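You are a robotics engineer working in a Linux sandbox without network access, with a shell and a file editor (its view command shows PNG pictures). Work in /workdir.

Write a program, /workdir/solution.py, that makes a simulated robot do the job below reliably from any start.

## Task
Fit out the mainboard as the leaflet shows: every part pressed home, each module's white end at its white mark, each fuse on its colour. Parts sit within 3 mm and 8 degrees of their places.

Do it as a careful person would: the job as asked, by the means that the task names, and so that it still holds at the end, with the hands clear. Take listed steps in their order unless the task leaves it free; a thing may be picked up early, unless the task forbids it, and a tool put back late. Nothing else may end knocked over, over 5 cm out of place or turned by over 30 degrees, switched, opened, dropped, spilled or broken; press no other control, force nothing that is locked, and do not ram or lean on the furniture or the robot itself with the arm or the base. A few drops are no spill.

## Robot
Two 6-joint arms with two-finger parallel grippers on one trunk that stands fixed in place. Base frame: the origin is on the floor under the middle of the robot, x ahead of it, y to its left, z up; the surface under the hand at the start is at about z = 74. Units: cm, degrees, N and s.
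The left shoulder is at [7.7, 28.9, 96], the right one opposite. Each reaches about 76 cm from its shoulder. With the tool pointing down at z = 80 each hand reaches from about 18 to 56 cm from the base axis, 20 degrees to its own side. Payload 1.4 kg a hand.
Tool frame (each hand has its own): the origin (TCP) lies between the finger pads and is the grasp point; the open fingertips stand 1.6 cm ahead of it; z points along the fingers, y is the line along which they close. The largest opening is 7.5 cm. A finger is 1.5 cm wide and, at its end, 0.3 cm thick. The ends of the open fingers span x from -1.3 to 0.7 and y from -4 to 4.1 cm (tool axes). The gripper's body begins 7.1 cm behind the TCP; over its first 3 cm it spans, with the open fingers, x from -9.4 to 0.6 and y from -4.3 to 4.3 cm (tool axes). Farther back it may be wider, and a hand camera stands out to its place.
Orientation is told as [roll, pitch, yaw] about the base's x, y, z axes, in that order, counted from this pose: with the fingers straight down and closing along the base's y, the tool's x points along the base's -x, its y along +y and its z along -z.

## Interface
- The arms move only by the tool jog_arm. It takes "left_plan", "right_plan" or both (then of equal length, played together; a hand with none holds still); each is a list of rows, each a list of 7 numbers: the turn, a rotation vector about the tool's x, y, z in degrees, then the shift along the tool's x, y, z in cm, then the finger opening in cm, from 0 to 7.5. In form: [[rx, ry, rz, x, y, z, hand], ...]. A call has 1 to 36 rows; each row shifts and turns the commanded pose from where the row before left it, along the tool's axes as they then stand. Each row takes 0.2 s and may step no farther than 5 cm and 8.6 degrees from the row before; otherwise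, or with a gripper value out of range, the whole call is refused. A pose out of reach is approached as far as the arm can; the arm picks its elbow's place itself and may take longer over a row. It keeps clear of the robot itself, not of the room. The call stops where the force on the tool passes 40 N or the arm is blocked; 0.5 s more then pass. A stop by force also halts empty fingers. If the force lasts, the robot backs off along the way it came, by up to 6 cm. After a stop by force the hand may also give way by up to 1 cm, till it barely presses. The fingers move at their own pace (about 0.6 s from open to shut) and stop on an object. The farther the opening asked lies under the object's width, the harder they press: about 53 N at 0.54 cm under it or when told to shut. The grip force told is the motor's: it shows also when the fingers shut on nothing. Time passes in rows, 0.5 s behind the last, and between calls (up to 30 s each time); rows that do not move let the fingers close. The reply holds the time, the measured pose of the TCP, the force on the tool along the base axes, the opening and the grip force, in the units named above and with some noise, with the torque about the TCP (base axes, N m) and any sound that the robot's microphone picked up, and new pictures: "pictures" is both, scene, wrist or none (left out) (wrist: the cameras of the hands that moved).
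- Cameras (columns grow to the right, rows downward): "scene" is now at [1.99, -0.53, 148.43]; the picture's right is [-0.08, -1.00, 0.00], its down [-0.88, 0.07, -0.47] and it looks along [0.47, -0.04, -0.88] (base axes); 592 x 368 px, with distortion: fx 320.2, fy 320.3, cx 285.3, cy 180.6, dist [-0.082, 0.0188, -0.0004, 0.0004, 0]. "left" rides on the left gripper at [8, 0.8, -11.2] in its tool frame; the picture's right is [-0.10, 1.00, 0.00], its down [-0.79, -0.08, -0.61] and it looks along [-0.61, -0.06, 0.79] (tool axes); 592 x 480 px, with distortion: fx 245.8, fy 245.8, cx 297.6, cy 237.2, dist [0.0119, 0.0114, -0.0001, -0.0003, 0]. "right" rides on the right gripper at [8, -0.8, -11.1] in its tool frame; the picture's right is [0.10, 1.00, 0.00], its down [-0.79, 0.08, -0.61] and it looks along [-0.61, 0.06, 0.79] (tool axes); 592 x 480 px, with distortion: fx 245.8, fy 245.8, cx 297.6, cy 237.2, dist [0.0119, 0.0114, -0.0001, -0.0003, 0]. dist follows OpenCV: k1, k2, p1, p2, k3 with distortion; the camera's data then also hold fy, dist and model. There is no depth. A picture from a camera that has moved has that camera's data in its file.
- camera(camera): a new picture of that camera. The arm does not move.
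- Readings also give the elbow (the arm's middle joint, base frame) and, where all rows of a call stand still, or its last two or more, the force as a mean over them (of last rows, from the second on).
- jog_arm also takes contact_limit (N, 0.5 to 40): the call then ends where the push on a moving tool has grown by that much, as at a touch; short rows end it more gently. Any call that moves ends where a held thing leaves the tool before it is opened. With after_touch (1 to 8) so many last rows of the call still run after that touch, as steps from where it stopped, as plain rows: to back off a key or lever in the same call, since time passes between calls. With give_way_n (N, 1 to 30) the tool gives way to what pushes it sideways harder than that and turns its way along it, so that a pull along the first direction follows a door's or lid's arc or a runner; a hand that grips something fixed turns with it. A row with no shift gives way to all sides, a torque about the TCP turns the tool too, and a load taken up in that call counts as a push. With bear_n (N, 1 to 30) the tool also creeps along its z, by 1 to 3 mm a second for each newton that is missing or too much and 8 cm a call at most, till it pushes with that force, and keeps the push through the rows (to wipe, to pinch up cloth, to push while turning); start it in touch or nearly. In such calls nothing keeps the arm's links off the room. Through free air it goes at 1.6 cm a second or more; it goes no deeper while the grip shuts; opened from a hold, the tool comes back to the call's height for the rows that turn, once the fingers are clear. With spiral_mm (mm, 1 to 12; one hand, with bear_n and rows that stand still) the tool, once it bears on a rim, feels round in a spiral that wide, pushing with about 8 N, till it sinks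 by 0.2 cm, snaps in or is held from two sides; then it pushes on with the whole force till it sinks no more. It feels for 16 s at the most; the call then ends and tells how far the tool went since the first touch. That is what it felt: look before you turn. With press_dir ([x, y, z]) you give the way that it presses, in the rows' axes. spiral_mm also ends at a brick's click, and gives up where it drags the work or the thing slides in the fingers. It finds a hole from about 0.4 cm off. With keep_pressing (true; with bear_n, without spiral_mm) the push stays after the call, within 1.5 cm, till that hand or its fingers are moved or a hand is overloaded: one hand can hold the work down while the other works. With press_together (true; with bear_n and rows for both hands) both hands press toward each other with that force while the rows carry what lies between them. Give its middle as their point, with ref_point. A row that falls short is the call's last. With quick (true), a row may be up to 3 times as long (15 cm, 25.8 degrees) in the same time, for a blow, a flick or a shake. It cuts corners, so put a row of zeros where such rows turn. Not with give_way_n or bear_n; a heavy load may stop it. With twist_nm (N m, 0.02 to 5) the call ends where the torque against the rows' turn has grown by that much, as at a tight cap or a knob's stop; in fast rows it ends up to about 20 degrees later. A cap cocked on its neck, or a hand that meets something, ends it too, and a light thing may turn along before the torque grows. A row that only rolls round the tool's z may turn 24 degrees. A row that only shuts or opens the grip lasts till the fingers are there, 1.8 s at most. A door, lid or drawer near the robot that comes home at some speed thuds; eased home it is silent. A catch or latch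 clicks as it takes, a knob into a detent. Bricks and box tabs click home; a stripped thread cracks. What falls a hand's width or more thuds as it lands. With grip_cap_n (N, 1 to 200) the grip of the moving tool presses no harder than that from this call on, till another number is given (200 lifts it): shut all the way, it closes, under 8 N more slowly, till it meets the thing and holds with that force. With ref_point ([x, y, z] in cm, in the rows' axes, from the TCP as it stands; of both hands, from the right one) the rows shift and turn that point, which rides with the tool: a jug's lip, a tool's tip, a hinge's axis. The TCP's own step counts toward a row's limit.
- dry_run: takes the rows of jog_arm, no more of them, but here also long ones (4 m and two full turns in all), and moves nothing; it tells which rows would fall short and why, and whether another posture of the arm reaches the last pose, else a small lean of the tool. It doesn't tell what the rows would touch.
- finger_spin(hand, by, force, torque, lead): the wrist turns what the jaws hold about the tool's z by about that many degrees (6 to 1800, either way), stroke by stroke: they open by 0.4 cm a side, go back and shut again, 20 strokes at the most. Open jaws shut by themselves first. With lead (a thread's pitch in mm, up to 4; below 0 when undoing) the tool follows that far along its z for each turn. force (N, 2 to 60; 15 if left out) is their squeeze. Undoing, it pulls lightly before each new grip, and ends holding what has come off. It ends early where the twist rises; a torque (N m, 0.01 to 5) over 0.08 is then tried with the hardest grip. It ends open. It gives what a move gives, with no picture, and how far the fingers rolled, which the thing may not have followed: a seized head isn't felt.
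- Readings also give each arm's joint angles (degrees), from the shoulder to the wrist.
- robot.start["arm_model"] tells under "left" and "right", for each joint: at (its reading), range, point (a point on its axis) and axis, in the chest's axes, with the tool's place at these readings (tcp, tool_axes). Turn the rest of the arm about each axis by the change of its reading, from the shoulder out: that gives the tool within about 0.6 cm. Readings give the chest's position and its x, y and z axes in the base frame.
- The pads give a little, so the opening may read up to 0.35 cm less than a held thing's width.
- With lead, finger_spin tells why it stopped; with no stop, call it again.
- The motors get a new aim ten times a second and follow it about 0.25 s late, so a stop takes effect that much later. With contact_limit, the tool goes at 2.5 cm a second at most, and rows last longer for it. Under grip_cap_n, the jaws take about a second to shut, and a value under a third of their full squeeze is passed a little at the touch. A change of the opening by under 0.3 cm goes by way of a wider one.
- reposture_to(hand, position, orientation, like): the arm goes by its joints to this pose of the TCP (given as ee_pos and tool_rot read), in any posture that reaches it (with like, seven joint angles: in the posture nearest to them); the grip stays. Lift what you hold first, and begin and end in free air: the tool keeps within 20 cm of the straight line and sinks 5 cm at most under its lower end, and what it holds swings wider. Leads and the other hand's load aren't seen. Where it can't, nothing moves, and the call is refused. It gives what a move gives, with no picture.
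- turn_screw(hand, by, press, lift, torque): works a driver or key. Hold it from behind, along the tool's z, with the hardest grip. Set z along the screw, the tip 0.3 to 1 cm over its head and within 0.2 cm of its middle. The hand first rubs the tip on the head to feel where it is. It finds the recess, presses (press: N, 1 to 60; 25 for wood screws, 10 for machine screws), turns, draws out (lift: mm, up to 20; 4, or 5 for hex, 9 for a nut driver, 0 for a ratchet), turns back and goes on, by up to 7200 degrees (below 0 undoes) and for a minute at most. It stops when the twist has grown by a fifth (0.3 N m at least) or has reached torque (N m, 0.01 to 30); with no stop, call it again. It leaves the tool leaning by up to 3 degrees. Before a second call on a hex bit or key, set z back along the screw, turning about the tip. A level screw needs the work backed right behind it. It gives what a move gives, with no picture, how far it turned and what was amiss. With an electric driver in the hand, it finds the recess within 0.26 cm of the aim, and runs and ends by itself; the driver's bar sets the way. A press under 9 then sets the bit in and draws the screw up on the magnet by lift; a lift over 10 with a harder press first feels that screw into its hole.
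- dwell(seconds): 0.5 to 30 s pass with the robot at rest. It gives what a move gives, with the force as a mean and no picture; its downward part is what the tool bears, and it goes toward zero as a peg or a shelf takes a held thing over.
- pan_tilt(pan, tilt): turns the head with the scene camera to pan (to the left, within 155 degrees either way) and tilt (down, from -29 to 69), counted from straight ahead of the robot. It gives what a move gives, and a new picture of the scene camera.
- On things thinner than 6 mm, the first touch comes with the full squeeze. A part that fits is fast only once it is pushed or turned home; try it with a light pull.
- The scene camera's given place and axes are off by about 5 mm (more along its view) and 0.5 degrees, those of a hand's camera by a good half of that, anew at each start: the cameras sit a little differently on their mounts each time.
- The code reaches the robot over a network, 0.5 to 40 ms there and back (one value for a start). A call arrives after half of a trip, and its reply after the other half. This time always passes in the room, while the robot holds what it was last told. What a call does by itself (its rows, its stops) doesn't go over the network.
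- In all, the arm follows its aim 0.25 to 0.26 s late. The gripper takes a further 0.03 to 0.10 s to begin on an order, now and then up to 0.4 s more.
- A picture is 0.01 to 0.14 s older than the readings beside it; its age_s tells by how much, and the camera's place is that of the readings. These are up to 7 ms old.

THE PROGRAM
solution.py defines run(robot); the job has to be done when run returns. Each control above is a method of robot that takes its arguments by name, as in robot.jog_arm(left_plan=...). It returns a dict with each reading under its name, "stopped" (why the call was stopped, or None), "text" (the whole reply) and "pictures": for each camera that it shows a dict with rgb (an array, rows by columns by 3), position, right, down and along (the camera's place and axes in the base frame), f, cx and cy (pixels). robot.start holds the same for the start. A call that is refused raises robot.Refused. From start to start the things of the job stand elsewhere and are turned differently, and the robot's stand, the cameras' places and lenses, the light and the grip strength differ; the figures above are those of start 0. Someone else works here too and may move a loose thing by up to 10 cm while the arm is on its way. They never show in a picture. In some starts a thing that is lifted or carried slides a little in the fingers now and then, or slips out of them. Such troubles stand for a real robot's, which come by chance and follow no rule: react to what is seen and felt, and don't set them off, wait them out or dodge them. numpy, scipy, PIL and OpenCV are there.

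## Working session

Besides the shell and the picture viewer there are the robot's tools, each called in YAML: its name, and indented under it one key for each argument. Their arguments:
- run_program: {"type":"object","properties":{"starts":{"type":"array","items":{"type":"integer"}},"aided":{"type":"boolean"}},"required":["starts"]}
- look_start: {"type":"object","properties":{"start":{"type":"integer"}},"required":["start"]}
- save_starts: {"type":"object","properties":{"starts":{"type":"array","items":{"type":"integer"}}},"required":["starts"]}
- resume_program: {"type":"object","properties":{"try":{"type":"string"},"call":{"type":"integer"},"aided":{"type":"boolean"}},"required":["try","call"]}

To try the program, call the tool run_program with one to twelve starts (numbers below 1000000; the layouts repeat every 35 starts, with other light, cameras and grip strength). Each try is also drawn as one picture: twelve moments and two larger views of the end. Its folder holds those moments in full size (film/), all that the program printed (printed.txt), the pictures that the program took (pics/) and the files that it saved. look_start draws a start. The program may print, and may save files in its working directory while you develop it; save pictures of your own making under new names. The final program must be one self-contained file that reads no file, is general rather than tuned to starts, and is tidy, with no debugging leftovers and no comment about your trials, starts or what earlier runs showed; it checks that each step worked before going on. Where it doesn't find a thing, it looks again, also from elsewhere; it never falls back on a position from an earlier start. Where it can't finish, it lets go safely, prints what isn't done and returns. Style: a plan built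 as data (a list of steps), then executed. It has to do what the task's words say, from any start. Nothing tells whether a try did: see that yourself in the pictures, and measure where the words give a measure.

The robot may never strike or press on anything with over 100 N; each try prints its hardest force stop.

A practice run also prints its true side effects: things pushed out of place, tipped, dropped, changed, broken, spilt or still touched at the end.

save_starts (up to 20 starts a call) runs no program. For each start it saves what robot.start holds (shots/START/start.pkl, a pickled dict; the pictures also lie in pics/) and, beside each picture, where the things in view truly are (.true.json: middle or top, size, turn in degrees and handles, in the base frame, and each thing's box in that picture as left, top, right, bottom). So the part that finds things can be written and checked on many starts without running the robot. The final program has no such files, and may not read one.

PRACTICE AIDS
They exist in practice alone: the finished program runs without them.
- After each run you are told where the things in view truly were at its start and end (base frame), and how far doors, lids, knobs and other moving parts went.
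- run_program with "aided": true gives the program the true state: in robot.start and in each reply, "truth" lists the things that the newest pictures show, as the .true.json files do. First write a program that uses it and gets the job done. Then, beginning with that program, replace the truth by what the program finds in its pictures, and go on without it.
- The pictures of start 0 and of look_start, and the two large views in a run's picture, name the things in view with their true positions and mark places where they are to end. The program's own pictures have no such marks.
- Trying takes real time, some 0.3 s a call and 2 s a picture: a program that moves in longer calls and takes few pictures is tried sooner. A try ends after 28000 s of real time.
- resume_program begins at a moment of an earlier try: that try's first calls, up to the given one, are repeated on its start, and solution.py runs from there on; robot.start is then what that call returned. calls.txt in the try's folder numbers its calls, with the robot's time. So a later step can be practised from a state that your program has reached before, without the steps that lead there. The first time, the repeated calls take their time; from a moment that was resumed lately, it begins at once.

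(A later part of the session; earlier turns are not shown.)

```bash
cd /workdir && cat src/s4_arm.py src/s5_plan.py
```

```text
# ----------------------------------------------------------------------------------------- arms

JOINTS = [0, 1, 3, 4, 5, 6]
SQUARE = np.array([0, 0, 90, 90, 90, 0.0])  # the posture in which every joint lies along a base axis
WIDEST = 7.5


class Trouble(Exception):
    """Something did not go as planned."""


class Stopped(Trouble):
    """A move ended early."""


class Linkage:
    """An arm's geometry: a turret, three joints in one upright plane, and two more at the wrist."""

    def __init__(self, model, chest):
        self.at, self.limits = np.array(model["at"])[JOINTS], np.array(model["range"])[JOINTS]
        self.points = carry(chest, np.array(model["point"])[JOINTS])
        self.axes = unit(np.array(model["axis"])[JOINTS]) @ chest[:3, :3].T
        self.end = chest @ frame(model["tcp"], squared_up(np.array(model["tool_axes"]).T))
        (self.points, self.axes, self.end), self.at = self.chain(SQUARE), SQUARE
        self.wrist = np.r_[self.points[5, :2], self.points[4, 2]]

    def chain(self, angles):
        """Each joint's point and axis, and the tool's pose."""
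        pose, points, axes = np.eye(4), [], []
        for point, axis, change in zip(self.points, self.axes, angles - self.at):
            points.append(carry(pose, point))
            axes.append(pose[:3, :3] @ axis)
            pose = pose @ frame(point, turn(axis * change)) @ frame(-point)
        return np.array(points), np.array(axes), pose @ self.end

    def solve(self, poses):
        """The joint angles for one tool pose or a stack of them; the arm is stretched for one too far."""
        def flat(vector):
            return vector[0] + 1j * vector[2]

        rotation = poses[..., :3, :3] @ self.end[:3, :3].T
        out = poses[..., :3, 3] + rotation @ (self.wrist - self.end[:3, 3]) - self.points[0]
        heading = np.arctan2(out[..., 1], out[..., 0])
        cos, sin = np.cos(heading), np.sin(heading)
        pitch = np.arctan2(cos * rotation[..., 0, 2] + sin * rotation[..., 1, 2], rotation[..., 2, 2])
        side = cos[..., None] * rotation[..., 1, :] - sin[..., None] * rotation[..., 0, :]
        roll, spin = -np.arcsin(np.clip(side[..., 2], -1, 1)), np.arctan2(side[..., 0], side[..., 1])
        upper, fore = flat(self.points[2] - self.points[1]), flat(self.points[3] - self.points[2])
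        span = (norm(out[..., :2]) + 1j * out[..., 2] + flat(self.points[0] - self.points[1])
                + flat(self.points[3] - self.wrist) * np.exp(-1j * pitch))
        fold = (abs(span) ** 2 - abs(upper) ** 2 - abs(fore) ** 2) / (2 * abs(upper * fore))
        elbow = np.angle(fore / upper) + np.arccos(np.clip(fold, -1, 1))
        shoulder = np.angle((upper + fore * np.exp(-1j * elbow)) / span)
        signs = np.sign((self.axes * [Z, Y, Y, Y, X, Z]).sum(1))
        return SQUARE + signs * np.degrees(np.stack([heading, shoulder, elbow, pitch - shoulder - elbow, roll, spin], -1))


def camera_pose(picture):
    return frame(picture["position"], squared_up(np.array([picture["right"], picture["down"], picture["along"]]).T))


def between(a, b, shift, angle):
    """Evenly spaced poses from just after a up to b, at most `shift` cm and `angle` degrees apart."""
    twist = twist_between(a, b)
    count = int(max(norm(twist[:3]) / shift, norm(twist[3:]) / angle)) + 1
    return [displaced(a, twist * k / count) for k in range(1, count + 1)]


class Arm:
    """One arm.  Poses given to it and told by it are true ones: its readings are corrected by `errors`.

    `aim` is the pose that the robot was last told to hold, `slack_aim` the same without any push,
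    and `lag` how far the tool trails its aim in free air.
    """

    # Six joint offsets, the wrist's sag per 10 cm of overhang, and a twist between flange and fingers.
    USUAL_ERRORS = np.array([0, 0, 0, 0, 0, 0, 0.7, 0, 0, 0, 0, 0, 0])
    ERROR_SPREAD = np.array([3, 3, 3, 3, 3, 3, 0.3, 0.1, 0.1, 0.1, 0.3, 0.3, 0.3])
    STIFFNESS = np.array([80, 80, 80, 12, 12, 12.0])  # of the joints, in N m a radian
    MOST_WOUND = 13.5  # how far the aim may lie from the tool before the robot takes the arm for blocked
    STRAIGHTEST = 27   # the least elbow angle; nearer to full stretch the hand strays from its readings

    def __init__(self, robot, side):
        self.robot, self.side, start = robot, side, robot.start
        self.linkage = Linkage(start["arm_model"][side], frame(start["chest position"], np.array(start["chest axes"]).T))
        self.errors, self.opening, self.outward = self.USUAL_ERRORS, WIDEST, Y * (1 if side == "left" else -1)
        self.note(start, halted=True)
        self.mount = self.given_mount = inverse(self.read) @ camera_pose(start["pictures"][side])

    def note(self, reply, halted=False):
        """Take in the readings; a robot that has `halted` aims at where the tool is."""
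        self.reply = reply
        rotation = Rotation.from_euler("xyz", reply[f"{self.side}_tool_rot"], degrees=True).as_matrix()
        self.read, self.gap = frame(reply[f"{self.side}_ee_pos"], rotation @ TOOL_DOWN), reply[f"{self.side}_finger_gap"]
        self.lift = reply[f"{self.side}_ft_force"][2]  #D
        if halted:
            self.aim, self.slack_aim, self.lag = self.read, self.read, np.zeros(6)

    @property
    def tool(self):
        return self.corrected(self.read, self.errors)

    def corrected(self, read, errors):
        """The true pose of the tool for a pose as it is read."""
        angles = self.linkage.solve(read)
        points, axes, ideal = self.linkage.chain(angles)
        overhang = np.cross(carry(ideal, (-3, 0, -9)) - points[3], -Z) @ axes[3] / 10
        true = self.linkage.chain(angles + errors[:6] + np.eye(6)[3] * errors[6] * overhang)[2]
        return true @ inverse(ideal) @ read @ nudge(errors[7:])

    def angles(self, poses):
        """The joint readings, near enough, at true poses."""
        return self.linkage.solve(poses) - self.errors[:6]

    def aim_for(self, pose):
        """The aim that brings the tool to a true pose."""
        read = self.linkage.chain(self.angles(pose))[2]
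        for _ in range(2):
            read = pose @ inverse(self.corrected(read, self.errors)) @ read
        return displaced(read, self.lag)

    def within_reach(self, aim):
        wrist = carry(aim @ inverse(self.linkage.end), self.linkage.wrist)
        while self.linkage.solve(aim)[2] < self.STRAIGHTEST:
            aim = shifted(aim, 0.1 * unit(self.linkage.points[1] - wrist))
        return aim

    def ease(self, poses):
        """About how many degrees the arm keeps from its joints' limits, full stretch and the trunk."""
        angles, limits = self.angles(poses), self.linkage.limits
        room = np.minimum(angles - limits[:, 0], limits[:, 1] - angles).min(-1)
        rear = (poses @ np.array([[9, -4.4, -4.4], [0, 0, 0], [-12, -17, -24], [1, 1, 1]]))[..., :2, :]
        trunk = np.hypot(rear[..., 0, :], np.maximum(abs(rear[..., 1, :]) - 30, 0)).min(-1)
        return np.minimum.reduce([room - 6, (angles[..., 2] - self.STRAIGHTEST - 7) / 3, (trunk - 10) * 3])

    def follow(self, path, rest=0):
        """Lead the aim through some poses, then hold it for `rest` rows."""
        aims = [self.aim]
        for pose in path:
            aims += between(aims[-1], self.within_reach(pose), 4.9, 8.4)
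        steps = [inverse(a) @ b for a, b in zip(aims, aims[1:])] + [np.eye(4)] * rest
        rows = [[*map(float, turn_of(step)), *map(float, step[:3, 3]), float(self.opening)] for step in steps]
        for first in range(0, len(rows), 36):
            reply = self.robot.jog_arm(**{f"{self.side}_plan": rows[first:first + 36]}, pictures="none")
            self.note(reply, halted=bool(reply["stopped"]))
            if reply["stopped"]:
                raise Stopped(reply["stopped"])
            if "out of reach" in reply["text"]:
                self.halt()
                raise Stopped(f"the {self.side} hand cannot reach that far")
        self.aim = aims[-1]

    def halt(self):
        """Make the robot drop its aim and hold the tool where it is."""
        reply, side = self.reply, self.side
        with suppress(self.robot.Refused):
            reply = self.robot.reposture_to(hand=side, position=reply[f"{side}_ee_pos"], orientation=reply[f"{side}_tool_rot"],
                                            like=reply[f"{side}_joint angles"])
        P('  halt', twist_between(self.read, self.aim))  #D
        self.note(reply, halted=True)

    def rebase(self):
        """In free air: count further moves from where the tool has got to, which makes up for its lag."""
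        self.lag = twist_between(self.read, self.slack_aim)
        if not within(self.lag, 3.5, 9):
            self.halt()

    def lead(self, poses, pace):
        """The path that takes off any push and then joins true poses by straight lines, `pace` cm a row."""
        path = [] if within(twist_between(self.aim, self.slack_aim), 0.01, 0.05) else between(self.aim, self.slack_aim, 3, 7)
        for pose in poses:
            path += between(self.slack_aim, aim := self.within_reach(self.aim_for(pose)), pace, 8)
            self.slack_aim = aim
        return path

    def move(self, *poses, pace=1.5):
        self.follow(self.lead(poses, pace), rest=1)
        if poses and not within(twist_between(poses[-1], self.tool), 2.2, 7):
            self.halt()
            raise Stopped(f"the {self.side} hand fell short")

    def wound(self, point, force):
        """The aim that winds the soft joints up so that a point of the blocked tool pushes with a force."""
        angles = self.linkage.solve(self.slack_aim)
        points, axes, tool = self.linkage.chain(angles)
        levers = np.cross(axes, carry(tool, point) - points)
        bends = levers @ force / 100 / self.STIFFNESS
        bends /= max(1, norm(bends @ levers) / self.MOST_WOUND)
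        return self.linkage.chain(angles + np.degrees(bends))[2] @ inverse(tool) @ self.slack_aim

    def press(self, pose, point, forces, rise=0.0, stir=0.0, twist=0.0):
        """Come down on a pose from `rise` cm above and push a point of the tool down with each force in turn.

        Meanwhile the aim circles by `stir` cm and swings about the upright by `twist` degrees.
        """
        if rise:
            path = self.lead([shifted(pose, Z * rise)], 2)
            path += between(self.slack_aim, self.aim_for(pose), 0.4, 8)
        else:
            path = []
        self.slack_aim = self.within_reach(self.aim_for(pose))
        for k, force in enumerate(forces):
            phase, fade = k * np.pi / 3, min(1, (len(forces) - 1 - k) / 3)
            aim = self.wound(point, -Z * force)
            centre = frame(carry(aim, point))
            aim = centre @ nudge(fade * np.array([stir * np.cos(phase), stir * np.sin(phase), 0, 0, 0, twist * np.sin(1.5 * phase)])) @ inverse(centre) @ aim
            path.append(aim)
        self.follow(path, rest=1)

    def push(self, pose, point):
        """Bear down hard with a tool that is in touch; the robot may end that early, having pushed all it will."""
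        with suppress(Stopped):
            self.press(pose, point, [10, 15, 20, 24])

    def set_opening(self, opening):
        self.opening = float(np.clip(opening, 0, WIDEST))
        self.follow([], rest=1)

    def route(self, pose):
        """The true poses by which evenly turning joints would take the tool to a pose."""
        first, last = self.angles(self.tool), self.angles(pose)
        shares = np.linspace(0, 1, int(abs(last - first).max() / 3) + 2)
        return [self.linkage.chain(first + share * (last - first) + self.errors[:6])[2] for share in shares]

    def picture(self):
        """A picture taken with the hand at rest."""
        if self.linkage.solve(self.read)[2] < self.STRAIGHTEST + 15:
            self.note(self.robot.dwell(seconds=1.5))
        for _ in range(4):
            picture, before = self.robot.camera(camera=self.side)["pictures"][self.side], self.read
            self.read = camera_pose(picture) @ inverse(self.given_mount)
            if within(twist_between(before, self.read), 0.15, 0.6):
                break
            P('  still moving', twist_between(before, self.read))  #D
        return picture

    def look(self):
        return self.view(self.picture(), self.read)

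    def view(self, picture, read):
        tool = self.corrected(read, self.errors)
        view = View(picture, tool @ self.mount, [(fingers(self.gap), tool), (PALM, tool)])
        view.hide_shelf()
        return view

    def find_fingers(self, pictures):
        """Correct the camera's place on the hand by where it sees the wide open fingers."""
        shape = fingers(WIDEST)
        near_tips = shape.edge_points[:, 2] > -4
        shape.edge_points, shape.edge_ways = shape.edge_points[near_tips], shape.edge_ways[near_tips]
        views = [View(picture, self.mount) for picture in pictures]
        found = fit(shape, np.eye(4), views, slack=[0.3, 0.3, 0.3, 0.15, 0.15, 0.15], searches=(7, 5, 3, 2, 2))
        self.mount = inverse(found.pose) @ self.mount
        self.field = View(pictures[0], self.mount, [(fingers(WIDEST), np.eye(4)), (PALM, np.eye(4))])


def calibrate(arms, rough, sightings):
    """Fit the arms' errors, and the board's pose from a rough one, to a list of sightings of the board.

    A sighting holds the arm, its reading and the board's pose in its camera's frame.
    """
    count = len(Arm.USUAL_ERRORS)

    def board_pose(values):
        return frame(values[:3], turn(Z * values[3]))

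    def misfit(values):
        errors = dict(zip(arms, values[4:].reshape(-1, count)))
        terms = [(values[:4] - guess[:4]) / [1, 1, 0.2, 0.6]]
        terms += [(errors[arm] - Arm.USUAL_ERRORS) / Arm.ERROR_SPREAD for arm in arms]
        for arm, read, seen in sightings:
            board = arm.corrected(read, errors[arm]) @ arm.mount @ seen
            terms.append(twist_between(board, board_pose(values)) / ([0.12] * 3 + [0.25] * 3))
        return np.concatenate(terms)

    guess = np.r_[rough[:3, 3], turn_of(rough)[2], np.concatenate([arm.errors for arm in arms])]
    values = least_squares(misfit, guess, loss="soft_l1", ftol=1e-5).x
    for arm, errors in zip(arms, values[4:].reshape(-1, count)):
        arm.errors = errors
    return board_pose(values)


# ------------------------------------------------------------------------------------- planning

class Ground:
    """How high things stand over the table, on a grid, for checking where the hand has room."""

    CORNER, CELL, CELLS = np.array([0.0, -62.0]), 0.1, (900, 1240)
    MARGINS = (0.1, 0.3, 0.6, 1.0, 1.6)

    def __init__(self, things, clutter=None):
        heights = np.full(self.CELLS, -1000, "f4")
        for corners in sorted((c for shape, pose in things for c in carry(pose, shape.corners)), key=lambda c: c[:, 2].max()):
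            cv2.fillConvexPoly(heights, cv2.convexHull(self.cells(corners)[:, ::-1].copy()), float(corners[:, 2].max()))
        if clutter is not None:
            heights = np.maximum(heights, cv2.resize(clutter, self.CELLS[::-1], interpolation=cv2.INTER_NEAREST))
        self.tops, layers = heights, []
        for step in range(1, round(self.MARGINS[-1] / self.CELL) + 1):
            heights = cv2.dilate(heights, cv2.getStructuringElement((cv2.MORPH_RECT, cv2.MORPH_CROSS)[step % 2], (3, 3)))
            layers += [heights + margin for margin in self.MARGINS if round(margin / self.CELL) == step]
        self.layers = np.array(layers)

    def cells(self, points):
        return np.clip((points[..., :2] - self.CORNER) / self.CELL + 0.5, 0, np.array(self.CELLS) - 1).astype("i4")

    def close_to(self, spot):
        """Whether anything stands within the widest margin of a spot."""
        return self.layers[-1][tuple(self.cells(spot))] > TABLE

    def floor(self, points):
        """The height over each point at which the hand can pass freely."""
        least = np.where(points[..., 0] < SHELF_EDGE + 2.8, SHELF_Z[1] + 2.2, TABLE + 3.5)
        return np.maximum(self.layers[-1][tuple(np.moveaxis(self.cells(points), -1, 0))], least)

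    def level(self, spot):
        """The middling height of the surface around a spot."""
        row, column = self.cells(spot)
        return max(TABLE, float(np.median(self.tops[max(row - 8, 0):row + 9, max(column - 8, 0):column + 9])))

    def room(self, points):
        """For each set of points, how many of the margins all of them keep."""
        rows, columns = np.moveaxis(self.cells(points), -1, 0)
        return sum((points[..., 2] > layer[rows, columns]).all(-1).astype(int) for layer in self.layers)


def pointing(yaw, tilt, roll=0):
    """The tool's orientation; a tilt below zero lowers the camera and sends the fingers away from it."""
    return turn(Z * yaw) @ turn(Y * tilt) @ turn(X * roll) @ TOOL_DOWN


def hand_points(opening):
    return np.vstack([fingers(opening, pitch=0.45).edge_points, fingers(opening).points, HAND.edge_points, HAND.points])


def above(tool, height):
    """A tool pose raised by some height and drawn out from under the shelf."""
    points = carry(shifted(tool, Z * height), hand_points(4))
    return shifted(tool, Z * height + X * max(0, SHELF_EDGE + 4 - points[points[:, 2] < SHELF_Z[1] + 3, 0].min(initial=99)))


def awkwardness(tools, opening, arms, ground):
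    """For each arm and each of a stack of tool poses: how awkward it is; infinite where it can't be."""
    costs, ease = np.full((len(arms), len(tools)), np.inf), np.array([arm.ease(tools) for arm in arms])
    reached = ease.max(0) > 0
    tools, ease = tools[reached], ease[:, reached]
    points = carry_all(tools, hand_points(opening))
    shelf = np.hypot((points[..., 0] - SHELF_EDGE).clip(0), points[..., 2] - points[..., 2].clip(*SHELF_Z)).min(1)
    crowding = np.array([np.inf, 3, 1, 0.4, 0.1, 0])[ground.room(points)] + np.where(shelf > 1.3, 3 * (3.3 - shelf).clip(0), np.inf)
    crowding += 3 * (TABLE + 1 - carry_all(tools, HAND.points)[..., 2].min(1)).clip(0)
    lean = np.degrees(np.arccos(np.clip(-tools[:, 2, 2], -1, 1)))
    cost = crowding + (lean / 45) ** 2 + 6 * abs(tools[:, 2, 1]) + 1.5 * np.exp(-np.maximum(ease, 0) / 4)
    costs[:, reached] = np.where(ease > 0, cost, np.inf)
    return costs


def natural(tools):
    """Whether the fingers close about level and come from above."""
    tilt = np.degrees(np.arctan2(tools[..., 2, 0], -tools[..., 2, 2]))
    return (abs(tools[..., 2, 1]) < 0.42) & (tilt > -49.5) & (tilt < 43.5)


class Holds:
    """All the ways to take a kind of part: across its x or its y, from every side in steps of 6 degrees."""

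    def __init__(self, kind):
        self.kind, tools, self.axes = kind, [], []
        for yaw, tilt in itertools.product((0, 90, 180, 270), range(-180, 180, 6)):
            tool, axis = frame(kind.grip, pointing(yaw, tilt)) @ frame(-Z), 1 - yaw // 90 % 2
            for rest in RESTS[kind]:
                if natural(rest @ tool):
                    short = (kind.lowest[axis] if upright(rest) else 0.02) - carry(rest @ tool, FINGERTIPS)[:, 2].min()
                    tool = shifted(tool, rest[2, :3] * (short if upright(rest) else max(short, 0)))
            if kind in FUSES.values() and abs(tilt) < 50:
                tool = shifted(tool, Z * max(0, kind.lowest[axis] - carry(tool, FINGERTIPS)[:, 2].min()))
            tools.append(tool)
            self.axes.append(axis)
        self.tools, self.axes = np.array(tools), np.array(self.axes)
        self.risks = 2.0 * (self.axes == 0) * (kind is DRIVER)  # a driver's heat sink offers little to hold end on

    def costs(self, poses, arms, ground, play):
        """How awkward each hold is for each arm at each pose of the part, with the fingers `play` cm off it."""
        tools = np.asarray(poses)[:, None] @ self.tools
        costs = np.full((len(poses), len(arms), len(self.tools)), np.inf)
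        for axis in (0, 1):
            where = np.nonzero(natural(tools) & (self.axes == axis))
            costs[where[0], :, where[1]] = awkwardness(tools[where], self.kind.widths[axis] + 2 * play, arms, ground).T
        return costs + self.risks

    def like(self, hold):
        """From 0 to 1: how nearly each hold comes from the same side as a given one."""
        return np.exp((self.tools[:, :3, :3] * self.tools[hold, :3, :3]).sum((1, 2)) * 8 - 24)


@dataclass(frozen=True)
class Style:
    """A way to come at a part.  A skew grip is by its corners, and good only for moving it elsewhere."""
    play: float  # how far each open finger stands off it
    skew: float
    cost: float

    def aim(self, part):
        """The pose for which the hold is taken."""
        pivot = carry(part.pose, part.kind.grip)
        return frame(pivot, turn(Z * self.skew)) @ frame(-pivot) @ part.pose

    def clearance(self, kind):
        return self.play + 0.5 * abs(np.sin(np.radians(self.skew))) * (kind.shape.high - kind.shape.low).max()


@dataclass
class Move:
    part: Part
    cost: float
    arm: Arm
    hold: int
    style: Style
    stop: np.ndarray  # where to set the part down for another grip; None if it goes straight in
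    seat: np.ndarray


HOLDS = {kind: Holds(kind) for kind in KINDS}
STYLES = [Style(0.8, 0, 0), Style(0.5, 0, 1.2), Style(0.28, 0, 3),
          *[Style(0.5, side * skew, 2 + skew / 12) for skew in (12, 25, 40, 55) for side in (-1, 1)]]
RELEASE_PLAY, REGRIP_COST = 0.35, 2.5


def stopovers(rests, spots):
    return np.reshape([frame((*spot, TABLE), turn(Z * yaw)) @ rest for spot in spots for yaw in range(0, 360, 20) for rest in rests], (-1, 4, 4))


def plan_move(part, seat, arms, ground, spots, penalties):
    """The next move of a part toward its seat, or None; `penalties` adds to the cost of each arm and hold."""
    kind, holds, seats = part.kind, HOLDS[part.kind], lookalikes(part.kind, seat)
    takes = np.array([holds.costs([style.aim(part)], arms, ground, style.clearance(kind))[0] + style.cost + penalties
                      for style in STYLES])
    plug_in = holds.costs([shifted(pose, Z * 0.3) for pose in seats], arms, ground, RELEASE_PLAY)
    if kind in FUSES.values():
        plug_in += 6.0 * (holds.tools[:, 2, 0] < -0.5)
    elif kind not in (SCREEN, PROCESSOR):
        plug_in += 1.0 * (holds.axes == 0)
    finish, doubt = plug_in.min(0), 5 * (not upright(part.pose) and ground.close_to(part.middle))
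    direct = takes + finish + np.reshape([np.inf if style.skew else doubt for style in STYLES], (-1, 1, 1))
    by_stop = np.full_like(direct, np.inf)
    if spots and direct.min() > takes.min() + finish.min() + REGRIP_COST:
        alike = max(RESTS[kind], key=lambda rest: rest[2, :3] @ part.pose[2, :3])
        stops = stopovers([alike] if upright(alike) or kind in FUSES.values() and abs(alike[2, 1]) > 0.9 else RESTS[kind], spots)
        handle = holds.costs(stops, arms, ground, STYLES[0].play) + penalties
        for _ in range(4):
            onward = handle + (handle + finish).min((1, 2))[:, None, None] + REGRIP_COST
            finish = np.minimum(finish, onward.min(0))
        by_stop = takes + onward.min(0)
    costs = np.minimum(direct, by_stop)
    style, side, hold = best = np.unravel_index(costs.argmin(), costs.shape)
    if np.isinf(costs[best]):
        return None
    stop = stops[onward[:, side, hold].argmin()] if by_stop[best] < direct[best] else None
    return Move(part, costs[best], arms[side], hold, STYLES[style], stop, seats[plug_in[:, side, hold].argmin()])
```

```bash
cd /workdir && cat src/s6_bench.py; cat dbg.py tools.py ed.py build.py st.py tr.py sn.py
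```

```text
# ---------------------------------------------------------------------------------------- bench

def columns(places, heights):
    """The points at some heights over each of some places on the table."""
    return np.insert(places, 2, TABLE, -1)[..., None, :] + np.outer(heights, Z)


def cell(spot):
    """The index of the place nearest to a spot."""
    return tuple(((spot[:2] - Ground.CORNER) // 0.5).clip(0, np.array(Bench.PLACES.shape[:2]) - 1).astype(int))


class Bench:
    """What is known of the table and the things on it, and how to move over it."""

    LEVELS, WALL, SLOPE = np.array([0, 0.8, 1.6, 2.4, 3.2, 4.5, 6]), 28.0, 1.6
    PLACES = Ground.CORNER + 0.5 * (np.moveaxis(np.indices((180, 248)), 0, -1) + 0.5)

    def __init__(self, robot):
        self.robot, self.arms = robot, [Arm(robot, "left"), Arm(robot, "right")]
        self.board, self.rack, self.loose, self.seated = None, None, [], []
        self.extent = self.inland = np.zeros(self.PLACES.shape[:2], bool)  # the places that may be, and surely are, on the table
        self.clutter = np.zeros(self.PLACES.shape[:2], "f4")  # how high other things stand on them
        self.busy, self.eyes = None, [np.zeros(3)]

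    def fitted(self, board):
        return [(BOARD, board), *[(shape, board @ seat) for shape, seat in self.seated]]

    def things(self, but=None):
        board = [] if self.board is None else self.fitted(self.board)
        return [*board, *self.stand(), *[part.thing for part in self.loose if part is not but]]

    def ground(self, but=None):
        return Ground(self.things(but), np.where(self.clutter > 0, TABLE + self.clutter, -1000).astype("f4"))

    def way(self, arm, pose, points):
        """The poses by which a hand, with some points on it, gets to a pose over whatever lies between."""
        ground, direct, routes = self.ground(), np.array(arm.route(pose)), []
        bow = np.sin(np.linspace(0, np.pi, len(direct))).clip(0) ** 0.5
        for detour in (0, -7, 7, -14):
            route = np.array([shifted(step, X * detour * share) for step, share in zip(direct, bow)])
            swept = carry_all(route, points)
            lifts = (ground.floor(swept) + 0.5 - swept[..., 2]).max(1).clip(0)
            route[:, 2, 3] += maximum_filter1d(lifts, 7)
            routes.append((lifts.max() + 0.8 * abs(detour) + max(0, -4 - arm.ease(route).min()), route))
        route = min(routes, key=lambda option: option[0])[1]
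        P('  travel', [round(r[0], 1) for r in routes], len(route)) if routes[0][0] > 9 else 0  #D
        return [*route[:-1:2], route[-1], pose]

    def travel(self, arm, pose, grip=None, near=1.2):
        """Take a hand near to a pose, after parking the other."""
        if self.busy not in (None, arm):
            self.park(self.busy)
        self.busy = arm
        points = np.vstack([hand_points(arm.opening), *([carry(grip.held, grip.kind.shape.points)] if grip else [])])
        arm.rebase()
        for _ in range(3):
            arm.follow(arm.lead(self.way(arm, pose, points), 3 if grip else 4.8), rest=1)
            arm.rebase()
            miss = twist_between(arm.tool, pose)
            if within(miss, near, 3 * near):
                return
            P('  missed', miss)  #D
        raise Stopped(f"the {arm.side} hand fell short")

    def glide(self, arm, pose):
        """Travel to a pose to look from, for which coming near is good enough."""
        arm.opening = WIDEST
        with suppress(Stopped):
            self.travel(arm, pose, near=5)

    def free_spots(self, ground, count=14):
        """Some well spread places on the bare table, as roomy and as handy for the arms as can be had."""
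        free = self.inland & (cv2.resize(ground.layers[0], self.extent.shape[::-1], interpolation=cv2.INTER_AREA) < -999)
        room, spots = cv2.distanceTransform(free.astype("u1"), cv2.DIST_L2, 5) * 0.5, []
        merit = np.where(room > 3.2, np.minimum(room, 6) - 0.1 * norm(self.PLACES - [36, self.board[1, 3] / 2]), -np.inf)
        while len(spots) < count and merit.max() > -np.inf:
            spots.append(self.PLACES[np.unravel_index(merit.argmax(), merit.shape)])
            merit[norm(self.PLACES - spots[-1]) < 5] = -np.inf
        return spots

    def park(self, arm):
        self.busy = arm
        self.travel(arm, frame((23, 0, TABLE + 25) + 47 * arm.outward, pointing(30 * arm.outward[1], 0)), near=5)
        self.busy = None

    def outlooks(self, arm, points):
        """Safe poses for a hand to look from, and how well, from 0 to 1, each one shows each point."""
        grid = itertools.product(range(20, 64, 6), range(-12, 40, 7), (11, 18), range(-75, 76, 30), (15, 0, -15, -30), (-15, 0, 15))
        poses = np.array([frame((x, 0, TABLE + z) + y * arm.outward, pointing(*angles)) for x, y, z, *angles in grid])
        poses = poses[arm.ease(poses) > 5]
        hands = carry_all(poses, np.vstack([HAND.points, fingers(WIDEST).points]))
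        poses = poses[(hands[..., 2] > self.ground().floor(hands) + 1.5).all(1)]
        local = (points - poses[:, None, :3, 3]) @ poses[:, :3, :3]
        return poses, arm.field.sees(local, 20) * plainness(points - carry_all(poses, arm.mount[None, :3, 3]))

    def set_up(self):
        """Find the board from above, then calibrate both arms on it; give the pictures taken."""
        for arm in self.arms:
            arm.find_fingers([self.robot.start["pictures"][arm.side]])
            self.park(arm)
        for pan, tilt in ((0, 58), (15, 50), (-15, 50), (0, 67)):
            picture = self.robot.pan_tilt(pan=pan, tilt=tilt)["pictures"]["scene"]
            overview = View(picture, camera_pose(picture))
            found = locate_board(overview, frame((48, 0, TABLE)), 18, range(-12, 13, 6))
            P('overview', found.share, found.count, found.pose[:3, 3], turn_of(found.pose))  #D
            if found.share > 0.6:
                break
        else:
            raise Trouble("the board is not to be seen")
        self.board = rough = frame((*found.pose[:2, 3], TABLE), turn(Z * turn_of(found.pose)[2]))
        self.find_table(overview)
        sightings, shots = [], []
        for arm in self.arms:
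            poses, merits = self.outlooks(arm, carry(self.board, [(x, y, DECK) for x in (-6, 0, 6) for y in (-9, 0, 9)]))
            poses = poses[((merits > 0).sum(1) >= 7) & (merits.sum(1) > 2.2)]
            postures = arm.angles(poses) * [2, 2, 2, 1, 1, 0.4]
            chosen, pictures = [norm(postures - postures.mean(0)).argmin()], []
            while len(chosen) < 7:
                chosen.append(norm(postures[:, None] - postures[chosen]).min(1).argmax())
            P('calibration views', len(poses))  #D
            for pose in poses[chosen]:
                self.glide(arm, pose)
                pictures.append(arm.picture())
                shots.append((arm, arm.read, pictures[-1]))
                view = arm.view(pictures[-1], arm.read)
                found = locate_board(view, self.board, 4)
                P(arm.side, found.share, found.count, twist_between(self.board, found.pose))  #D
                if found.share > 0.6 and found.count > 150:
                    sightings.append((arm, arm.read, inverse(view.pose) @ found.pose))
                    self.board = calibrate(self.arms, rough, sightings)
            arm.find_fingers(pictures)
        self.board = calibrate(self.arms, rough, sightings)
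        overview.pose = self.board @ inverse(rough) @ overview.pose
        P('calibrated', self.board[:3, 3], turn_of(self.board), *[arm.errors[:7] for arm in self.arms])  #D
        self.find_table(overview)
        return [arm.view(picture, read) for arm, read, picture in shots]

    def find_table(self, view):
        """Mark the places on the table, and wall off those where the leaflet, leaning back, hides its far edge."""
        bare = view.shows_table(columns(self.PLACES, np.arange(0, 60, 2)), [(BOARD, self.board)])
        _, labels, stats, _ = cv2.connectedComponentsWithStats(bare[..., 0].astype("u1"))
        largest = (labels == 1 + stats[1:, cv2.CC_STAT_AREA].argmax()).astype("u1")
        table = cv2.fillConvexPoly(0 * largest, cv2.convexHull(cv2.findNonZero(largest)), 1)
        walled = (~bare.any(-1) & (self.PLACES[..., 0] > self.board[0, 3] + 8)).astype("u1")
        walled = cv2.morphologyEx(walled, cv2.MORPH_OPEN, np.ones((5, 5)))
        behind = maximum_filter1d(0.5 * walled.cumsum(0), 17, axis=1)
        self.clutter = (walled * np.minimum(1 + self.SLOPE * behind, self.WALL)).astype("f4")
        self.extent = cv2.dilate(table, np.ones((13, 13))) > cv2.dilate(walled, np.ones((5, 5)))
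        self.inland = cv2.erode(table, np.ones((5, 5))) > 0
        self.chart([view], self.extent)

    def chart(self, views, region):
        """Set how high unknown things stand: up to where the bare table shows through the air above them."""
        region = region & self.inland
        points = columns(self.PLACES[region], self.LEVELS)
        seen, clear = np.zeros((2, *points.shape[:2]))
        for view in views:
            steep = unit(points - view.eye)[..., 2] < -0.5
            seen += steep & view.sees(points)
            clear += steep & view.shows_table(points, self.things())
        empty = (clear >= np.maximum(1, 0.3 * seen)) | (self.LEVELS == self.LEVELS[-1])
        self.clutter[region] = np.where(seen[:, 0] > 0, self.LEVELS[empty.argmax(1)], self.clutter[region])

    def scan(self, points, enough):
        """Views, from new places if possible, that between them show points about `enough` well."""
        options = [(arm, *self.outlooks(arm, points)) for arm in self.arms]
        shown, chosen = np.zeros(len(points)), []
        while len(chosen) < 12:
            gains = [(np.minimum(shown + merits, enough) - shown).sum(1) * (1 if arm is self.busy else 0.9)
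                     * (0.6 + 0.08 * norm(carry_all(poses, arm.mount[None, :3, 3]) - self.eyes).min(1).clip(0, 5))
                     for arm, poses, merits in options]
            side = np.argmax([gain.max() for gain in gains])
            arm, poses, merits = options[side]
            best = gains[side].argmax()
            if gains[side][best] < 0.015 * enough * len(points):
                break
            chosen.append((arm, poses[best]))
            shown = np.minimum(shown + merits[best], enough)
            self.eyes.append(carry(poses[best], arm.mount[:3, 3]))
        P('scan', len(chosen), 'cover', np.percentile(shown / enough, [1, 5, 20, 50]))  #D
        views = []
        for arm, pose in sorted(chosen, key=lambda choice: (choice[0] is not self.busy, choice[0].side, choice[1][0, 3])):
            self.glide(arm, pose)
            views.append(arm.look())
        return views

    def survey(self, centre, radius, kinds, awry=True, views=()):
        """Find anew what lies within a radius of a point."""
        region = self.extent & (norm(self.PLACES - centre[:2]) < radius)
        stride, enough = (5, 0.8) if radius > 15 else (3, 2.4)
        views = [*views, *self.scan(columns(self.PLACES[::stride, ::stride][region[::stride, ::stride]], [1])[:, 0], enough)]
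        self.loose = [part for part in self.loose if part.kind not in kinds or not region[cell(part.middle)]]
        dump('survey', (views, [], self.board, self.extent, self.clutter, [(a.errors, a.mount, a.given_mount) for a in self.arms], centre, radius, [(s, p) for s, p in self.seated], self.rack, [(p.kind.name, p.pose) for p in self.loose]))  #D
        self.find_rack(views, region)
        self.find_parts(views, region, kinds, awry)
        self.chart(views, region)

    def find_rack(self, views, region):
        """Fit the fuse stand to the best of the white patches of about its size."""
        found = []
        for view in views:
            for _, spot, area in view.blobs([("white",)], self.fitted(self.board), TABLE + 0.5):
                if 14 < area < 55 and region[cell(spot)] and view.merit(spot) > 0.25:
                    pose, patch = frame((*spot[:2], TABLE)), Patch(view, spot + (CUBE - 0.5) * [11, 11, 1], 1.5, cells=80)
                    tries = [patch.slide(RACK, spun(pose, RACK, angle), {PAINT["black"]: 4}) for angle in range(0, 180, 6)]
                    rack = fit(RACK, max(tries, key=lambda m: m[0])[1], [view], (), [0.6, 0.6, 0.15, 0.5, 0.5, 5], (5, 3, 2, 2))
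                    found.append((rack.share * min(1, rack.count / 120) * patch.agreement(RACK, rack.pose, "white"), rack.pose))
        P('racks', np.array([q for q, _ in found]), [pose[:2, 3].round(1).tolist() for q, pose in found if q > .4][:3]); LAST['racks'] = found  #D
        best, pose = max(found, key=lambda rack: rack[0], default=(0, None))
        self.rack = pose if best > 0.4 else self.rack

    def strays(self, view, things):
        """The hue, place and merit of each patch in a view that may be a part other than some known things."""
        patches = [(hue, spot, view.merit(spot) * min(area, 1.5)) for hue, spot, area in view.blobs(HUES, things, TABLE + 1)
                   if 0.3 < area < 10 and self.extent[cell(spot)] and view.merit(spot) > 0.3]
        rings = np.reshape([spot for _, spot, _ in patches], (-1, 1, 3)) + [3 * turn(Z * angle)[0] for angle in range(0, 360, 20)]
        in_the_open = view.shows_table(rings, things).sum(1) > 0.4 * view.sees(rings).sum(1)
        return list(itertools.compress(patches, in_the_open))

    def find_parts(self, views, region, kinds, awry):
        """Add the parts of some kinds that lie in a region; with `awry` also toppled ones and those on the board."""
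        seeds, tried = [], []
        for view in views:
            board = view.mask([carry(self.board, BOARD.points)], 0)
            seeds += [(view, hue, spot, merit) for hue, spot, merit in self.strays(view, self.things_in(view) if awry else self.things())
                      if region[cell(spot)] and (awry or not view.read_off(board, view.project(spot)[0]))]
        supports = Ground([*self.fitted(self.board), *self.stand()])
        for view, hue, spot, _ in sorted(seeds, key=lambda seed: -seed[3]):
            pixel = view.project(spot)[0]
            known = [part for part in self.loose if part.kind.hue in hue
                     and cv2.pointPolygonTest(view.outline(around(*part.thing, 0.3)), pixel, False) > 0]
            if known or sum(its_hue is hue and norm(spot - its_spot) < 2 for its_hue, its_spot in tried) >= 2:
                continue
            tried.append((hue, spot))
            middle = view.on_level(pixel, supports.level(spot) + 0.7)
            witnesses = sorted((other for other in views if other is not view and other.merit(middle) > 0.2),
                               key=lambda other: -other.merit(middle + 2.4 * (CUBE - 0.5)).mean())[:3]
            leaning = supports.close_to(spot)
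            guesses = [(kind, pose) for kind in kinds if kind.hue in hue for pose in attitudes(kind, awry, leaning)]
            part = guesses and identify([view, *witnesses], middle - 0.7 * Z, guesses, self.things(), leaning)
            P('seed', spot[:2], len(guesses), len(witnesses), part and (part.kind.name, part.middle, round(part.quality, 2))); LAST.setdefault('found', []).append((view, part, self.things()))  #D
            if part and part.quality > 0.62 and all(norm(part.middle - other.middle) > 1.2 for other in self.loose):
                self.loose.append(Part(part.kind, part.pose, part.quality, awry or part.kind in FUSES.values()))

    def on_board(self, part):
        return (abs(carry(inverse(self.board), part.middle)[:2]) < BOARD.high[1] * np.array([0.7, 1])).all()

    def stand(self):
        return [] if self.rack is None else [(RACK, self.rack)]

    def things_in(self, view):
        """The known things, with the board where a view has it."""
        return [*self.fitted(self.see_board(view, self.board)), *self.stand(), *[part.thing for part in self.loose]]

    def see_board(self, view, guess, others=()):
        """The board's pose as a view has it."""
        others = [*self.fitted(guess)[1:], *others]
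        found = fit(BOARD, guess, [view], others, [0.6, 0.6, 0.6, 1, 1, 1], (10, 7, 5, 3, 2, 2))
        if found.share < 0.55 and found.count > 40:
            found = max(found, locate_board(view, guess, 1.8, others=others), key=lambda option: option.share)
        P('  board', found.share, found.count, twist_between(guess, found.pose))  #D
        return found.pose


import numpy as np,pickle,cv2,os,time,sys
np.set_printoptions(precision=2,suppress=True,linewidth=220)
OUT=None; N=[0]; T0=time.time(); LAST={}; SN=[0]; ON=[False]
def P(*a):
    global OUT
    if not ON[0]: return
    if OUT is None: OUT=open('out.txt','a')
    print(f'[{N[0]}]',*[f'{x:.2f}' if isinstance(x,(float,np.floating)) else x for x in a],file=OUT,flush=True)
class Rec:
    def __init__(s,r):
        s.r=r; s.start=r.start; s.Refused=r.Refused; s.f=open('log.txt','a'); LAST.update(r.start); ON[0]=True; N[0]=0; SN[0]=0
        global OUT; OUT=None
        os.makedirs('snap',exist_ok=True)
    def __getattr__(s,name):
        def call(**k):
            t=time.time(); r=getattr(s.r,name)(**k); N[0]+=1; LAST.update(r)
            h='left' if 'left_plan' in k or k.get('camera')=='left' else 'right'
            extra=[l for l in r['text'].split('\n') if l.split(':')[0] not in r and 'allow a turn' not in l]
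            pl=k.get(h+'_plan'); o={a:b for a,b in k.items() if 'plan' not in a and a!='pictures'}
            if name=='jog_arm': print(N[0],h[0],len(pl),np.sum(pl,0)[:6],'g%.2f'%pl[-1][6],o,'->',r[h+'_ee_pos'],r[h+'_tool_rot'],'F',r[h+'_ft_force'],'g',r[h+'_finger_gap'],r[h+'_finger_force'],r['stopped'],'t',r['time'],'%.1fs'%(time.time()-t),extra,file=s.f,flush=True)
            else: print(N[0],name,o,'t',r.get('time'),'%.1fs'%(time.time()-t),file=s.f,flush=True)
            if name=='jog_arm' and (o or r['stopped'] or extra): P('   call',o,r['stopped'],extra,'F',r[h+'_ft_force'])
            return r
        return call
def snap(G,v,things,txt='',half=None,n=300):
    if not ON[0]: return
    shape,pose=things[0]; c,z=v.project(G['carry'](pose,shape.middle)); h=half or max(shape.radius*1.6,3.0)*v.f/z; S=n/2/h
    M=np.array([[S,0,n/2-S*c[0]],[0,S,n/2-S*c[1]]]); im=cv2.warpAffine(v.rgb,M,(n,n),flags=cv2.INTER_CUBIC); im=((np.clip(im,0,255)/255)**.7*255).astype('u1')[:,:,::-1].copy()
    for i,(shape,pose) in enumerate(things):
        e=G['find_edges'](v,shape,pose,things[:i]+things[i+1:],2)
        for u,o,w in zip(v.project(G['carry'](pose,shape.edge_points[e.index]))[0],e.offset,e.weight):
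            p=M@[*u,1]; cv2.circle(im,(int(p[0]*8),int(p[1]*8)),5,(0,255,0) if w>0 and abs(o)<.7 else (255,0,255),-1,cv2.LINE_AA,3)
    if v.own_hand: im=im[::-1,::-1].copy()
    txt=f'{N[0]} {txt}'; cv2.putText(im,txt,(2,13),0,.42,(0,0,0),3); cv2.putText(im,txt,(2,13),0,.42,(255,255,255),1)
    SN[0]+=1; cv2.imwrite(f'snap/{N[0]:04d}_{SN[0]:03d}.png',im)
def dump(name,obj):
    if not ON[0]: return
    def enc(o):
        t=type(o).__name__
        if t=='View': return dict(view=1,rgb=cv2.imencode('.png',np.clip(o.rgb*.8+.5,0,255).astype('u1'))[1],pose=o.pose,f=o.f,centre=o.centre,size=o.size,own_hand=enc(o.own_hand),covered=np.packbits(o.covered))
        if t=='Shape': return dict(shape=1,paints=o.paints,corners=o.corners)
        if t in('list','tuple'): return [enc(x) for x in o]
        return o
    pickle.dump(enc(obj),open(f'snap/{N[0]:04d}_{name}.pkl','wb'))
def true_near(p):
    T=LAST.get('truth') or []
    if not T: return None
    t=min(T,key=lambda t:np.linalg.norm(np.array(t['centre'])-p)); return t['name'],t['centre'],t['yaw'],t['tilt']
from sol import *
import pickle,json,time
from mont import mont
from kin import rpy
np.set_printoptions(precision=2,suppress=True,linewidth=200)
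def campose(c): return frame(c['position'],squared_up(np.array([c['right'],c['down'],c['along']]).T))
def show(v,shape,pose,others=(),n=230,half=None,R=2,txt=''):
    e=find_edges(v,shape,pose,others,R); c,z=v.project(carry(pose,shape.middle)); h=half or shape.radius*1.4*v.f/z; S=n/2/h
    M=np.array([[S,0,n/2-S*c[0]],[0,S,n/2-S*c[1]]]); im=cv2.warpAffine(v.rgb,M,(n,n),flags=cv2.INTER_CUBIC); im=((np.clip(im,0,255)/255)**.7*255).astype('u1')[:,:,::-1].copy()
    for u,o,w in zip(v.project(carry(pose,shape.edge_points[e.index]))[0],e.offset,e.weight):
        p=M@[*u,1]; cv2.circle(im,(int(p[0]*8),int(p[1]*8)),6,(0,255,0) if w>0 and abs(o)<.7 else (255,0,255),-1,cv2.LINE_AA,3)
    if v.own_hand: im=im[::-1,::-1].copy()
    cv2.putText(im,txt,(2,13),0,.42,(0,0,0),3); cv2.putText(im,txt,(2,13),0,.42,(255,255,255),1); return im
def truth(s):
    T={}
    for c in['scene','left','right']:
        for t in json.load(open(f'/workdir/shots/{s}/pics/000_{c}.true.json'))['things']: T[tuple(t['centre'])]=t
    return list(T.values())
KN={k.name:k for k in KINDS}; KN['blue relay']=RELAY

SH={}
def undump(f):
    def dec(o):
        if isinstance(o,dict) and 'view' in o:
            v=View.__new__(View); v.rgb=cv2.imdecode(o['rgb'],1).astype('f4')/.8; v.pose,v.f,v.centre,v.size=o['pose'],o['f'],o['centre'],o['size']
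            v.own_hand=dec(o['own_hand']); v.covered=np.unpackbits(o['covered']).reshape(v.rgb.shape[:2])>0; return v
        if isinstance(o,dict) and 'shape' in o:
            if len(o['paints'])==len(BOARD.paints): return BOARD
            k=o['corners'].tobytes()+o['paints'].tobytes()
            if k not in SH: SH[k]=Shape(list(zip(o['paints'],o['corners'])),2)
            return SH[k]
        if isinstance(o,list): return [dec(x) for x in o]
        return o
    return dec(pickle.load(open(f,'rb')))
def bench(run):
    s=int(run.split('start')[1]); import glob
    class R: start=pickle.load(open(f'/workdir/shots/{s%35}/start.pkl','rb'))
    job=Job(R); views,more,job.board,job.extent,job.clutter,A=undump(sorted(glob.glob(f'/workdir/runs/{run}/snap/*survey.pkl'))[0])
    for a,x in zip(job.arms,A): a.errors,a.mount,a.given_mount=x
    return job,views,more
def pic(v): 
    im=np.clip(v.rgb,0,255).astype('u1')[:,:,::-1].copy(); return im[::-1,::-1].copy() if v.own_hand else im
def hmap(job):
    im=cv2.applyColorMap((np.sqrt(job.clutter/16)*255).astype('u1'),cv2.COLORMAP_JET); im[~job.extent]=0; return cv2.resize(im[::-1,::-1],None,fx=3,fy=3,interpolation=cv2.INTER_NEAREST)
def rebal(vs):
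    for v in vs: v.balance()
def bench2(run,k=0):
    s=int(run.split('start')[1]); import glob
    class R: start=pickle.load(open(f'/workdir/shots/{s%35}/start.pkl','rb'))
    job=Job(R); views,_,job.board,job.extent,job.clutter,A,c,r,job.seated,job.rack,L=undump(sorted(glob.glob(f'/workdir/runs/{run}/snap/*survey.pkl'))[k])
    job.loose=[Part(KN[n],p) for n,p in L]; job.inland=job.extent
    for a,x in zip(job.arms,A): a.errors,a.mount,a.given_mount=x
    return job,views,np.array(c),r
def sub(f,a,b,n=1):
    f='/workdir/src/'+{'1':'s1_geom','2':'s2_shapes','3':'s3_vision','4':'s4_arm','5':'s5_plan','6':'s6_bench','7':'s7_job'}[str(f)]+'.py'
    s=open(f).read(); assert s.count(a)>=1,(f,a); open(f,'w').write(s.replace(a,b,n))
def swap(f,start,end,new):
    f='/workdir/src/'+{'1':'s1_geom','2':'s2_shapes','3':'s3_vision','4':'s4_arm','5':'s5_plan','6':'s6_bench','7':'s7_job'}[str(f)]+'.py'
    s=open(f).read(); i=s.index(start); j=s.index(end,i+1) if end else len(s); open(f,'w').write(s[:i]+new+s[j:])
import glob,sys,re
s=''.join(open(f).read() for f in sorted(glob.glob('/workdir/src/s[0-9]_*.py'))).rstrip()+'\n'
open('/workdir/sol.py','w').write(s)
if len(sys.argv)>1:
    if sys.argv[1]=='final': s=''.join(l for l in s.splitlines(True) if not l.rstrip().endswith('#D'))
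    elif sys.argv[1]!='dev': s+=open(sys.argv[1]).read()
    open('/workdir/solution.py','w').write(s)
import sys,glob,re
for d in sorted(glob.glob(f'/workdir/runs/{sys.argv[1]}_start*'),key=lambda d:int(d.split('start')[1])):
    L=open(d+'/out.txt').read().split('\n')
    T=[l for l in L if '!!!!!' in l]
    print(d.split('/')[-1],'calls',L[-2].split()[0],'moves',sum('=====' in l for l in L),'pecks',sum('gauge off' in l for l in L),'pushes',sum('PUSHED' in l for l in L),'inspections',sum('seated?' in l for l in L),'troubles',len(T))
    for l in T[:int(sys.argv[2]) if len(sys.argv)>2 else 6]: print('    ',l[:150].replace('!!!!! ',''))
import re,sys
run=sys.argv[1]; pat=sys.argv[2] if len(sys.argv)>2 else ''
import glob
for d in sorted(glob.glob(f'/workdir/runs/{run}*' if 'start' not in run else f'/workdir/runs/{run}'),key=lambda d:int(d.split('start')[1])):
    L=open(d+'/out.txt').read().split('\n'); o=''
    for l in L:
        if '=====' in l:
            m=re.search(r'\[(\d+)\] ===== (.*) (left|right) axis (\d) tilt (\S+)',l); o+=f'\n[{m[1]}] {m[2]} {m[3][0].upper()}{"xy"[int(m[4])]}{float(m[5]):.0f}: '
        m=re.search(r'gauge off \[(.*?)\] F (\S+) (.*)',l)
        if m:
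            v=[float(x) for x in m.group(1).split()]
            if v[2]<1.6: o+='(%d %d %d)'%tuple(round(100*x) for x in v[:3])
        if 'PUSHED' in l: o+='P '
        if 'seated?' in l: o+='S'
        if '!!!' in l: o+='!!'
    print(d.split('/')[-1]); print('\n'.join(x for x in o.split('\n') if '(' in x and re.search(pat,x)))
import sys,glob,cv2,numpy as np
from mont import mont
run=sys.argv[1]; ims=[]; size=250
for a in sys.argv[2:]:
    if a.startswith('s='): size=int(a[2:]); continue
    lo,hi=(map(int,a.split('-')) if '-' in a else (int(a),)*2)
    ims+=[f for f in sorted(glob.glob(f'runs/{run}/snap/*.png')) if lo<=int(f.split('/')[-1][:4])<=hi]
mont([cv2.resize(cv2.imread(f),(size,size),interpolation=cv2.INTER_AREA) for f in ims],'v/a.png',1500//size)
```

```bash
cd /workdir && cp -r src old/src_ctx7 && cat z8.py && ls runs | tail -20 && python3 st.py 031 30 | cut -c1-170
```

```text
from tools import *
import glob,re,collections
def episodes(pat='runs/031_start*'):
    for d in sorted(glob.glob(pat)):
        L=open(d+'/out.txt').read().split('\n'); st=[i for i,l in enumerate(L) if '=====' in l]+[len(L)]
        for a,b in zip(st,st[1:]):
            B=L[a:b]; num=lambda l:int(l[1:l.index(']')])
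            S=[i for i,l in enumerate(B) if 'seated?' in l]
            if not S or any('!!!' in l for l in B): continue
            Pn=[num(l) for l in B[:S[0]] if 'PUSHED' in l]
            if not Pn: continue
            lo=num(B[0]); fs=[f for f in sorted(glob.glob(d+'/snap/*.pkl')) if lo<int(f.split('/')[-1][:4])<=Pn[-1]]
            yield d,lo,fs,len(S)
if __name__=='__main__':
    A=collections.defaultdict(list)
    for d,lo,fs,ns in episodes():
        name,v,tool,gap,pose,others,seat=undump([f for f in fs if 'gauge' in f][-1]); k=KN[name]; B=others[0][1]
        c=carry(pose,k.shape.middle); ray=unit(c-v.eye); true=carry(B@seat,k.shape.middle); dist=(true-v.eye)@ray; est=norm(c-v.eye)
        r=[est-dist]
        for t in('look','held','gauge'):
            f=[f for f in fs if t in f]; f=f[-1] if t=='look' else f[0]
            name,v,tool,gap,pose,others=undump(f)[:6]; others=[tuple(o) for o in others]; c=carry(pose,k.shape.middle)
            ft=fit(k.shape,pose,[v],others,sight_slack(v,c,1.5,.3,1),(3,2,2,2,2)); r.append(norm(carry(ft.pose,k.shape.middle)-v.eye)-dist)
        if ns==1 or name not in('processor module','screen module'): A[name].append(r)
    for n,a in A.items():
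        a=np.array(a); print(n,len(a),'est/look/held/gauge mean',a.mean(0),'sd',a.std(0))
024_start22
024_start4
025_start0
025_start2
025_start22
025_start3
026_start0
026_start2
026_start22
026_start3
027_start3
028_start3
029_start3
030_start3
031_start0
031_start11
031_start17
031_start2
031_start22
031_start3
031_start0 calls [892] moves 29 pecks 129 pushes 35 inspections 21 troubles 7
     [428] red fuse the red fuse does not enter its socket
     [490] red fuse the red fuse does not enter its socket
     [544] blue fuse the blue fuse is not between the fingers
     [561] blue fuse the blue fuse is not between the fingers
     [624] blue fuse the blue fuse does not enter its socket
     [646] blue fuse the blue fuse is no longer where it was
     [786] terminal plug 3 the terminal plug is no longer where it was
031_start2 calls [893] moves 25 pecks 116 pushes 42 inspections 13 troubles 6
     [78] processor module the processor module is no longer where it was
     [344] relay 1 the relay does not enter its socket
     [415] relay 1 the relay does not enter its socket
     [569] red fuse the red fuse does not enter its socket
     [879] yellow fuse the yellow fuse is not between the fingers
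     [893] yellow fuse the yellow fuse is no longer where it was
031_start3 calls [734] moves 26 pecks 82 pushes 20 inspections 24 troubles 1
     [410] red fuse the red fuse does not enter its socket
031_start11 calls [1144] moves 43 pecks 168 pushes 59 inspections 12 troubles 17
     [305] driver module 4 the driver module does not enter its socket
     [466] relay 2 the relay does not enter its socket
     [530] red fuse the red fuse is not between the fingers
     [547] red fuse the red fuse is not between the fingers
     [564] red fuse the red fuse is not between the fingers
     [581] red fuse the red fuse is not between the fingers
     [598] red fuse the red fuse is not between the fingers
     [615] red fuse the red fuse is not between the fingers
     [634] red fuse the red fuse is not between the fingers
     [653] red fuse the red fuse is not between the fingers
     [670] red fuse the red fuse is not between the fingers
     [687] red fuse the red fuse is not between the fingers
     [816] blue fuse the blue fuse does not enter its socket
     [874] blue fuse the blue fuse does not enter its socket
     [1005] yellow fuse the yellow fuse does not enter its socket
     [1082] yellow fuse the yellow fuse is not in the hand
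     [1144] yellow fuse the yellow fuse is not in the hand
031_start17 calls [693] moves 21 pecks 58 pushes 22 inspections 17 troubles 7
     [372] relay 2 the relay is not in its socket
     [438] relay 2 the relay is not in its socket
     [451] relay 2 the relay is no longer where it was
     [503] relay 2 the relay is not in its socket
     [536] relay 2 the relay is not in its socket
     [611] relay 2 the left hand fell short
     [690] relay 2 the relay does not enter its socket
031_start22 calls [894] moves 29 pecks 118 pushes 32 inspections 12 troubles 16
     [213] driver module 4 the driver module does not enter its socket
     [272] driver module 4 the driver module does not enter its socket
     [400] sits wrongly [ 0.09 -0.49 -0.09  2.02 -1.52  1.33]
     [481] relay 2 the relay does not enter its socket
     [544] relay 2 the relay does not enter its socket
     [596] red fuse the red fuse is not in the hand
     [616] red fuse the left hand cannot reach that far
     [634] red fuse the left hand cannot reach that far
     [660] red fuse the left hand cannot reach that far
     [678] red fuse the left hand cannot reach that far
     [698] red fuse the left hand cannot reach that far
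     [720] red fuse the left hand cannot reach that far
     [740] red fuse the left hand cannot reach that far
     [757] red fuse the left hand cannot reach that far
     [789] red fuse the left hand cannot reach that far
     [892] red fuse the red fuse is not in its socket
```

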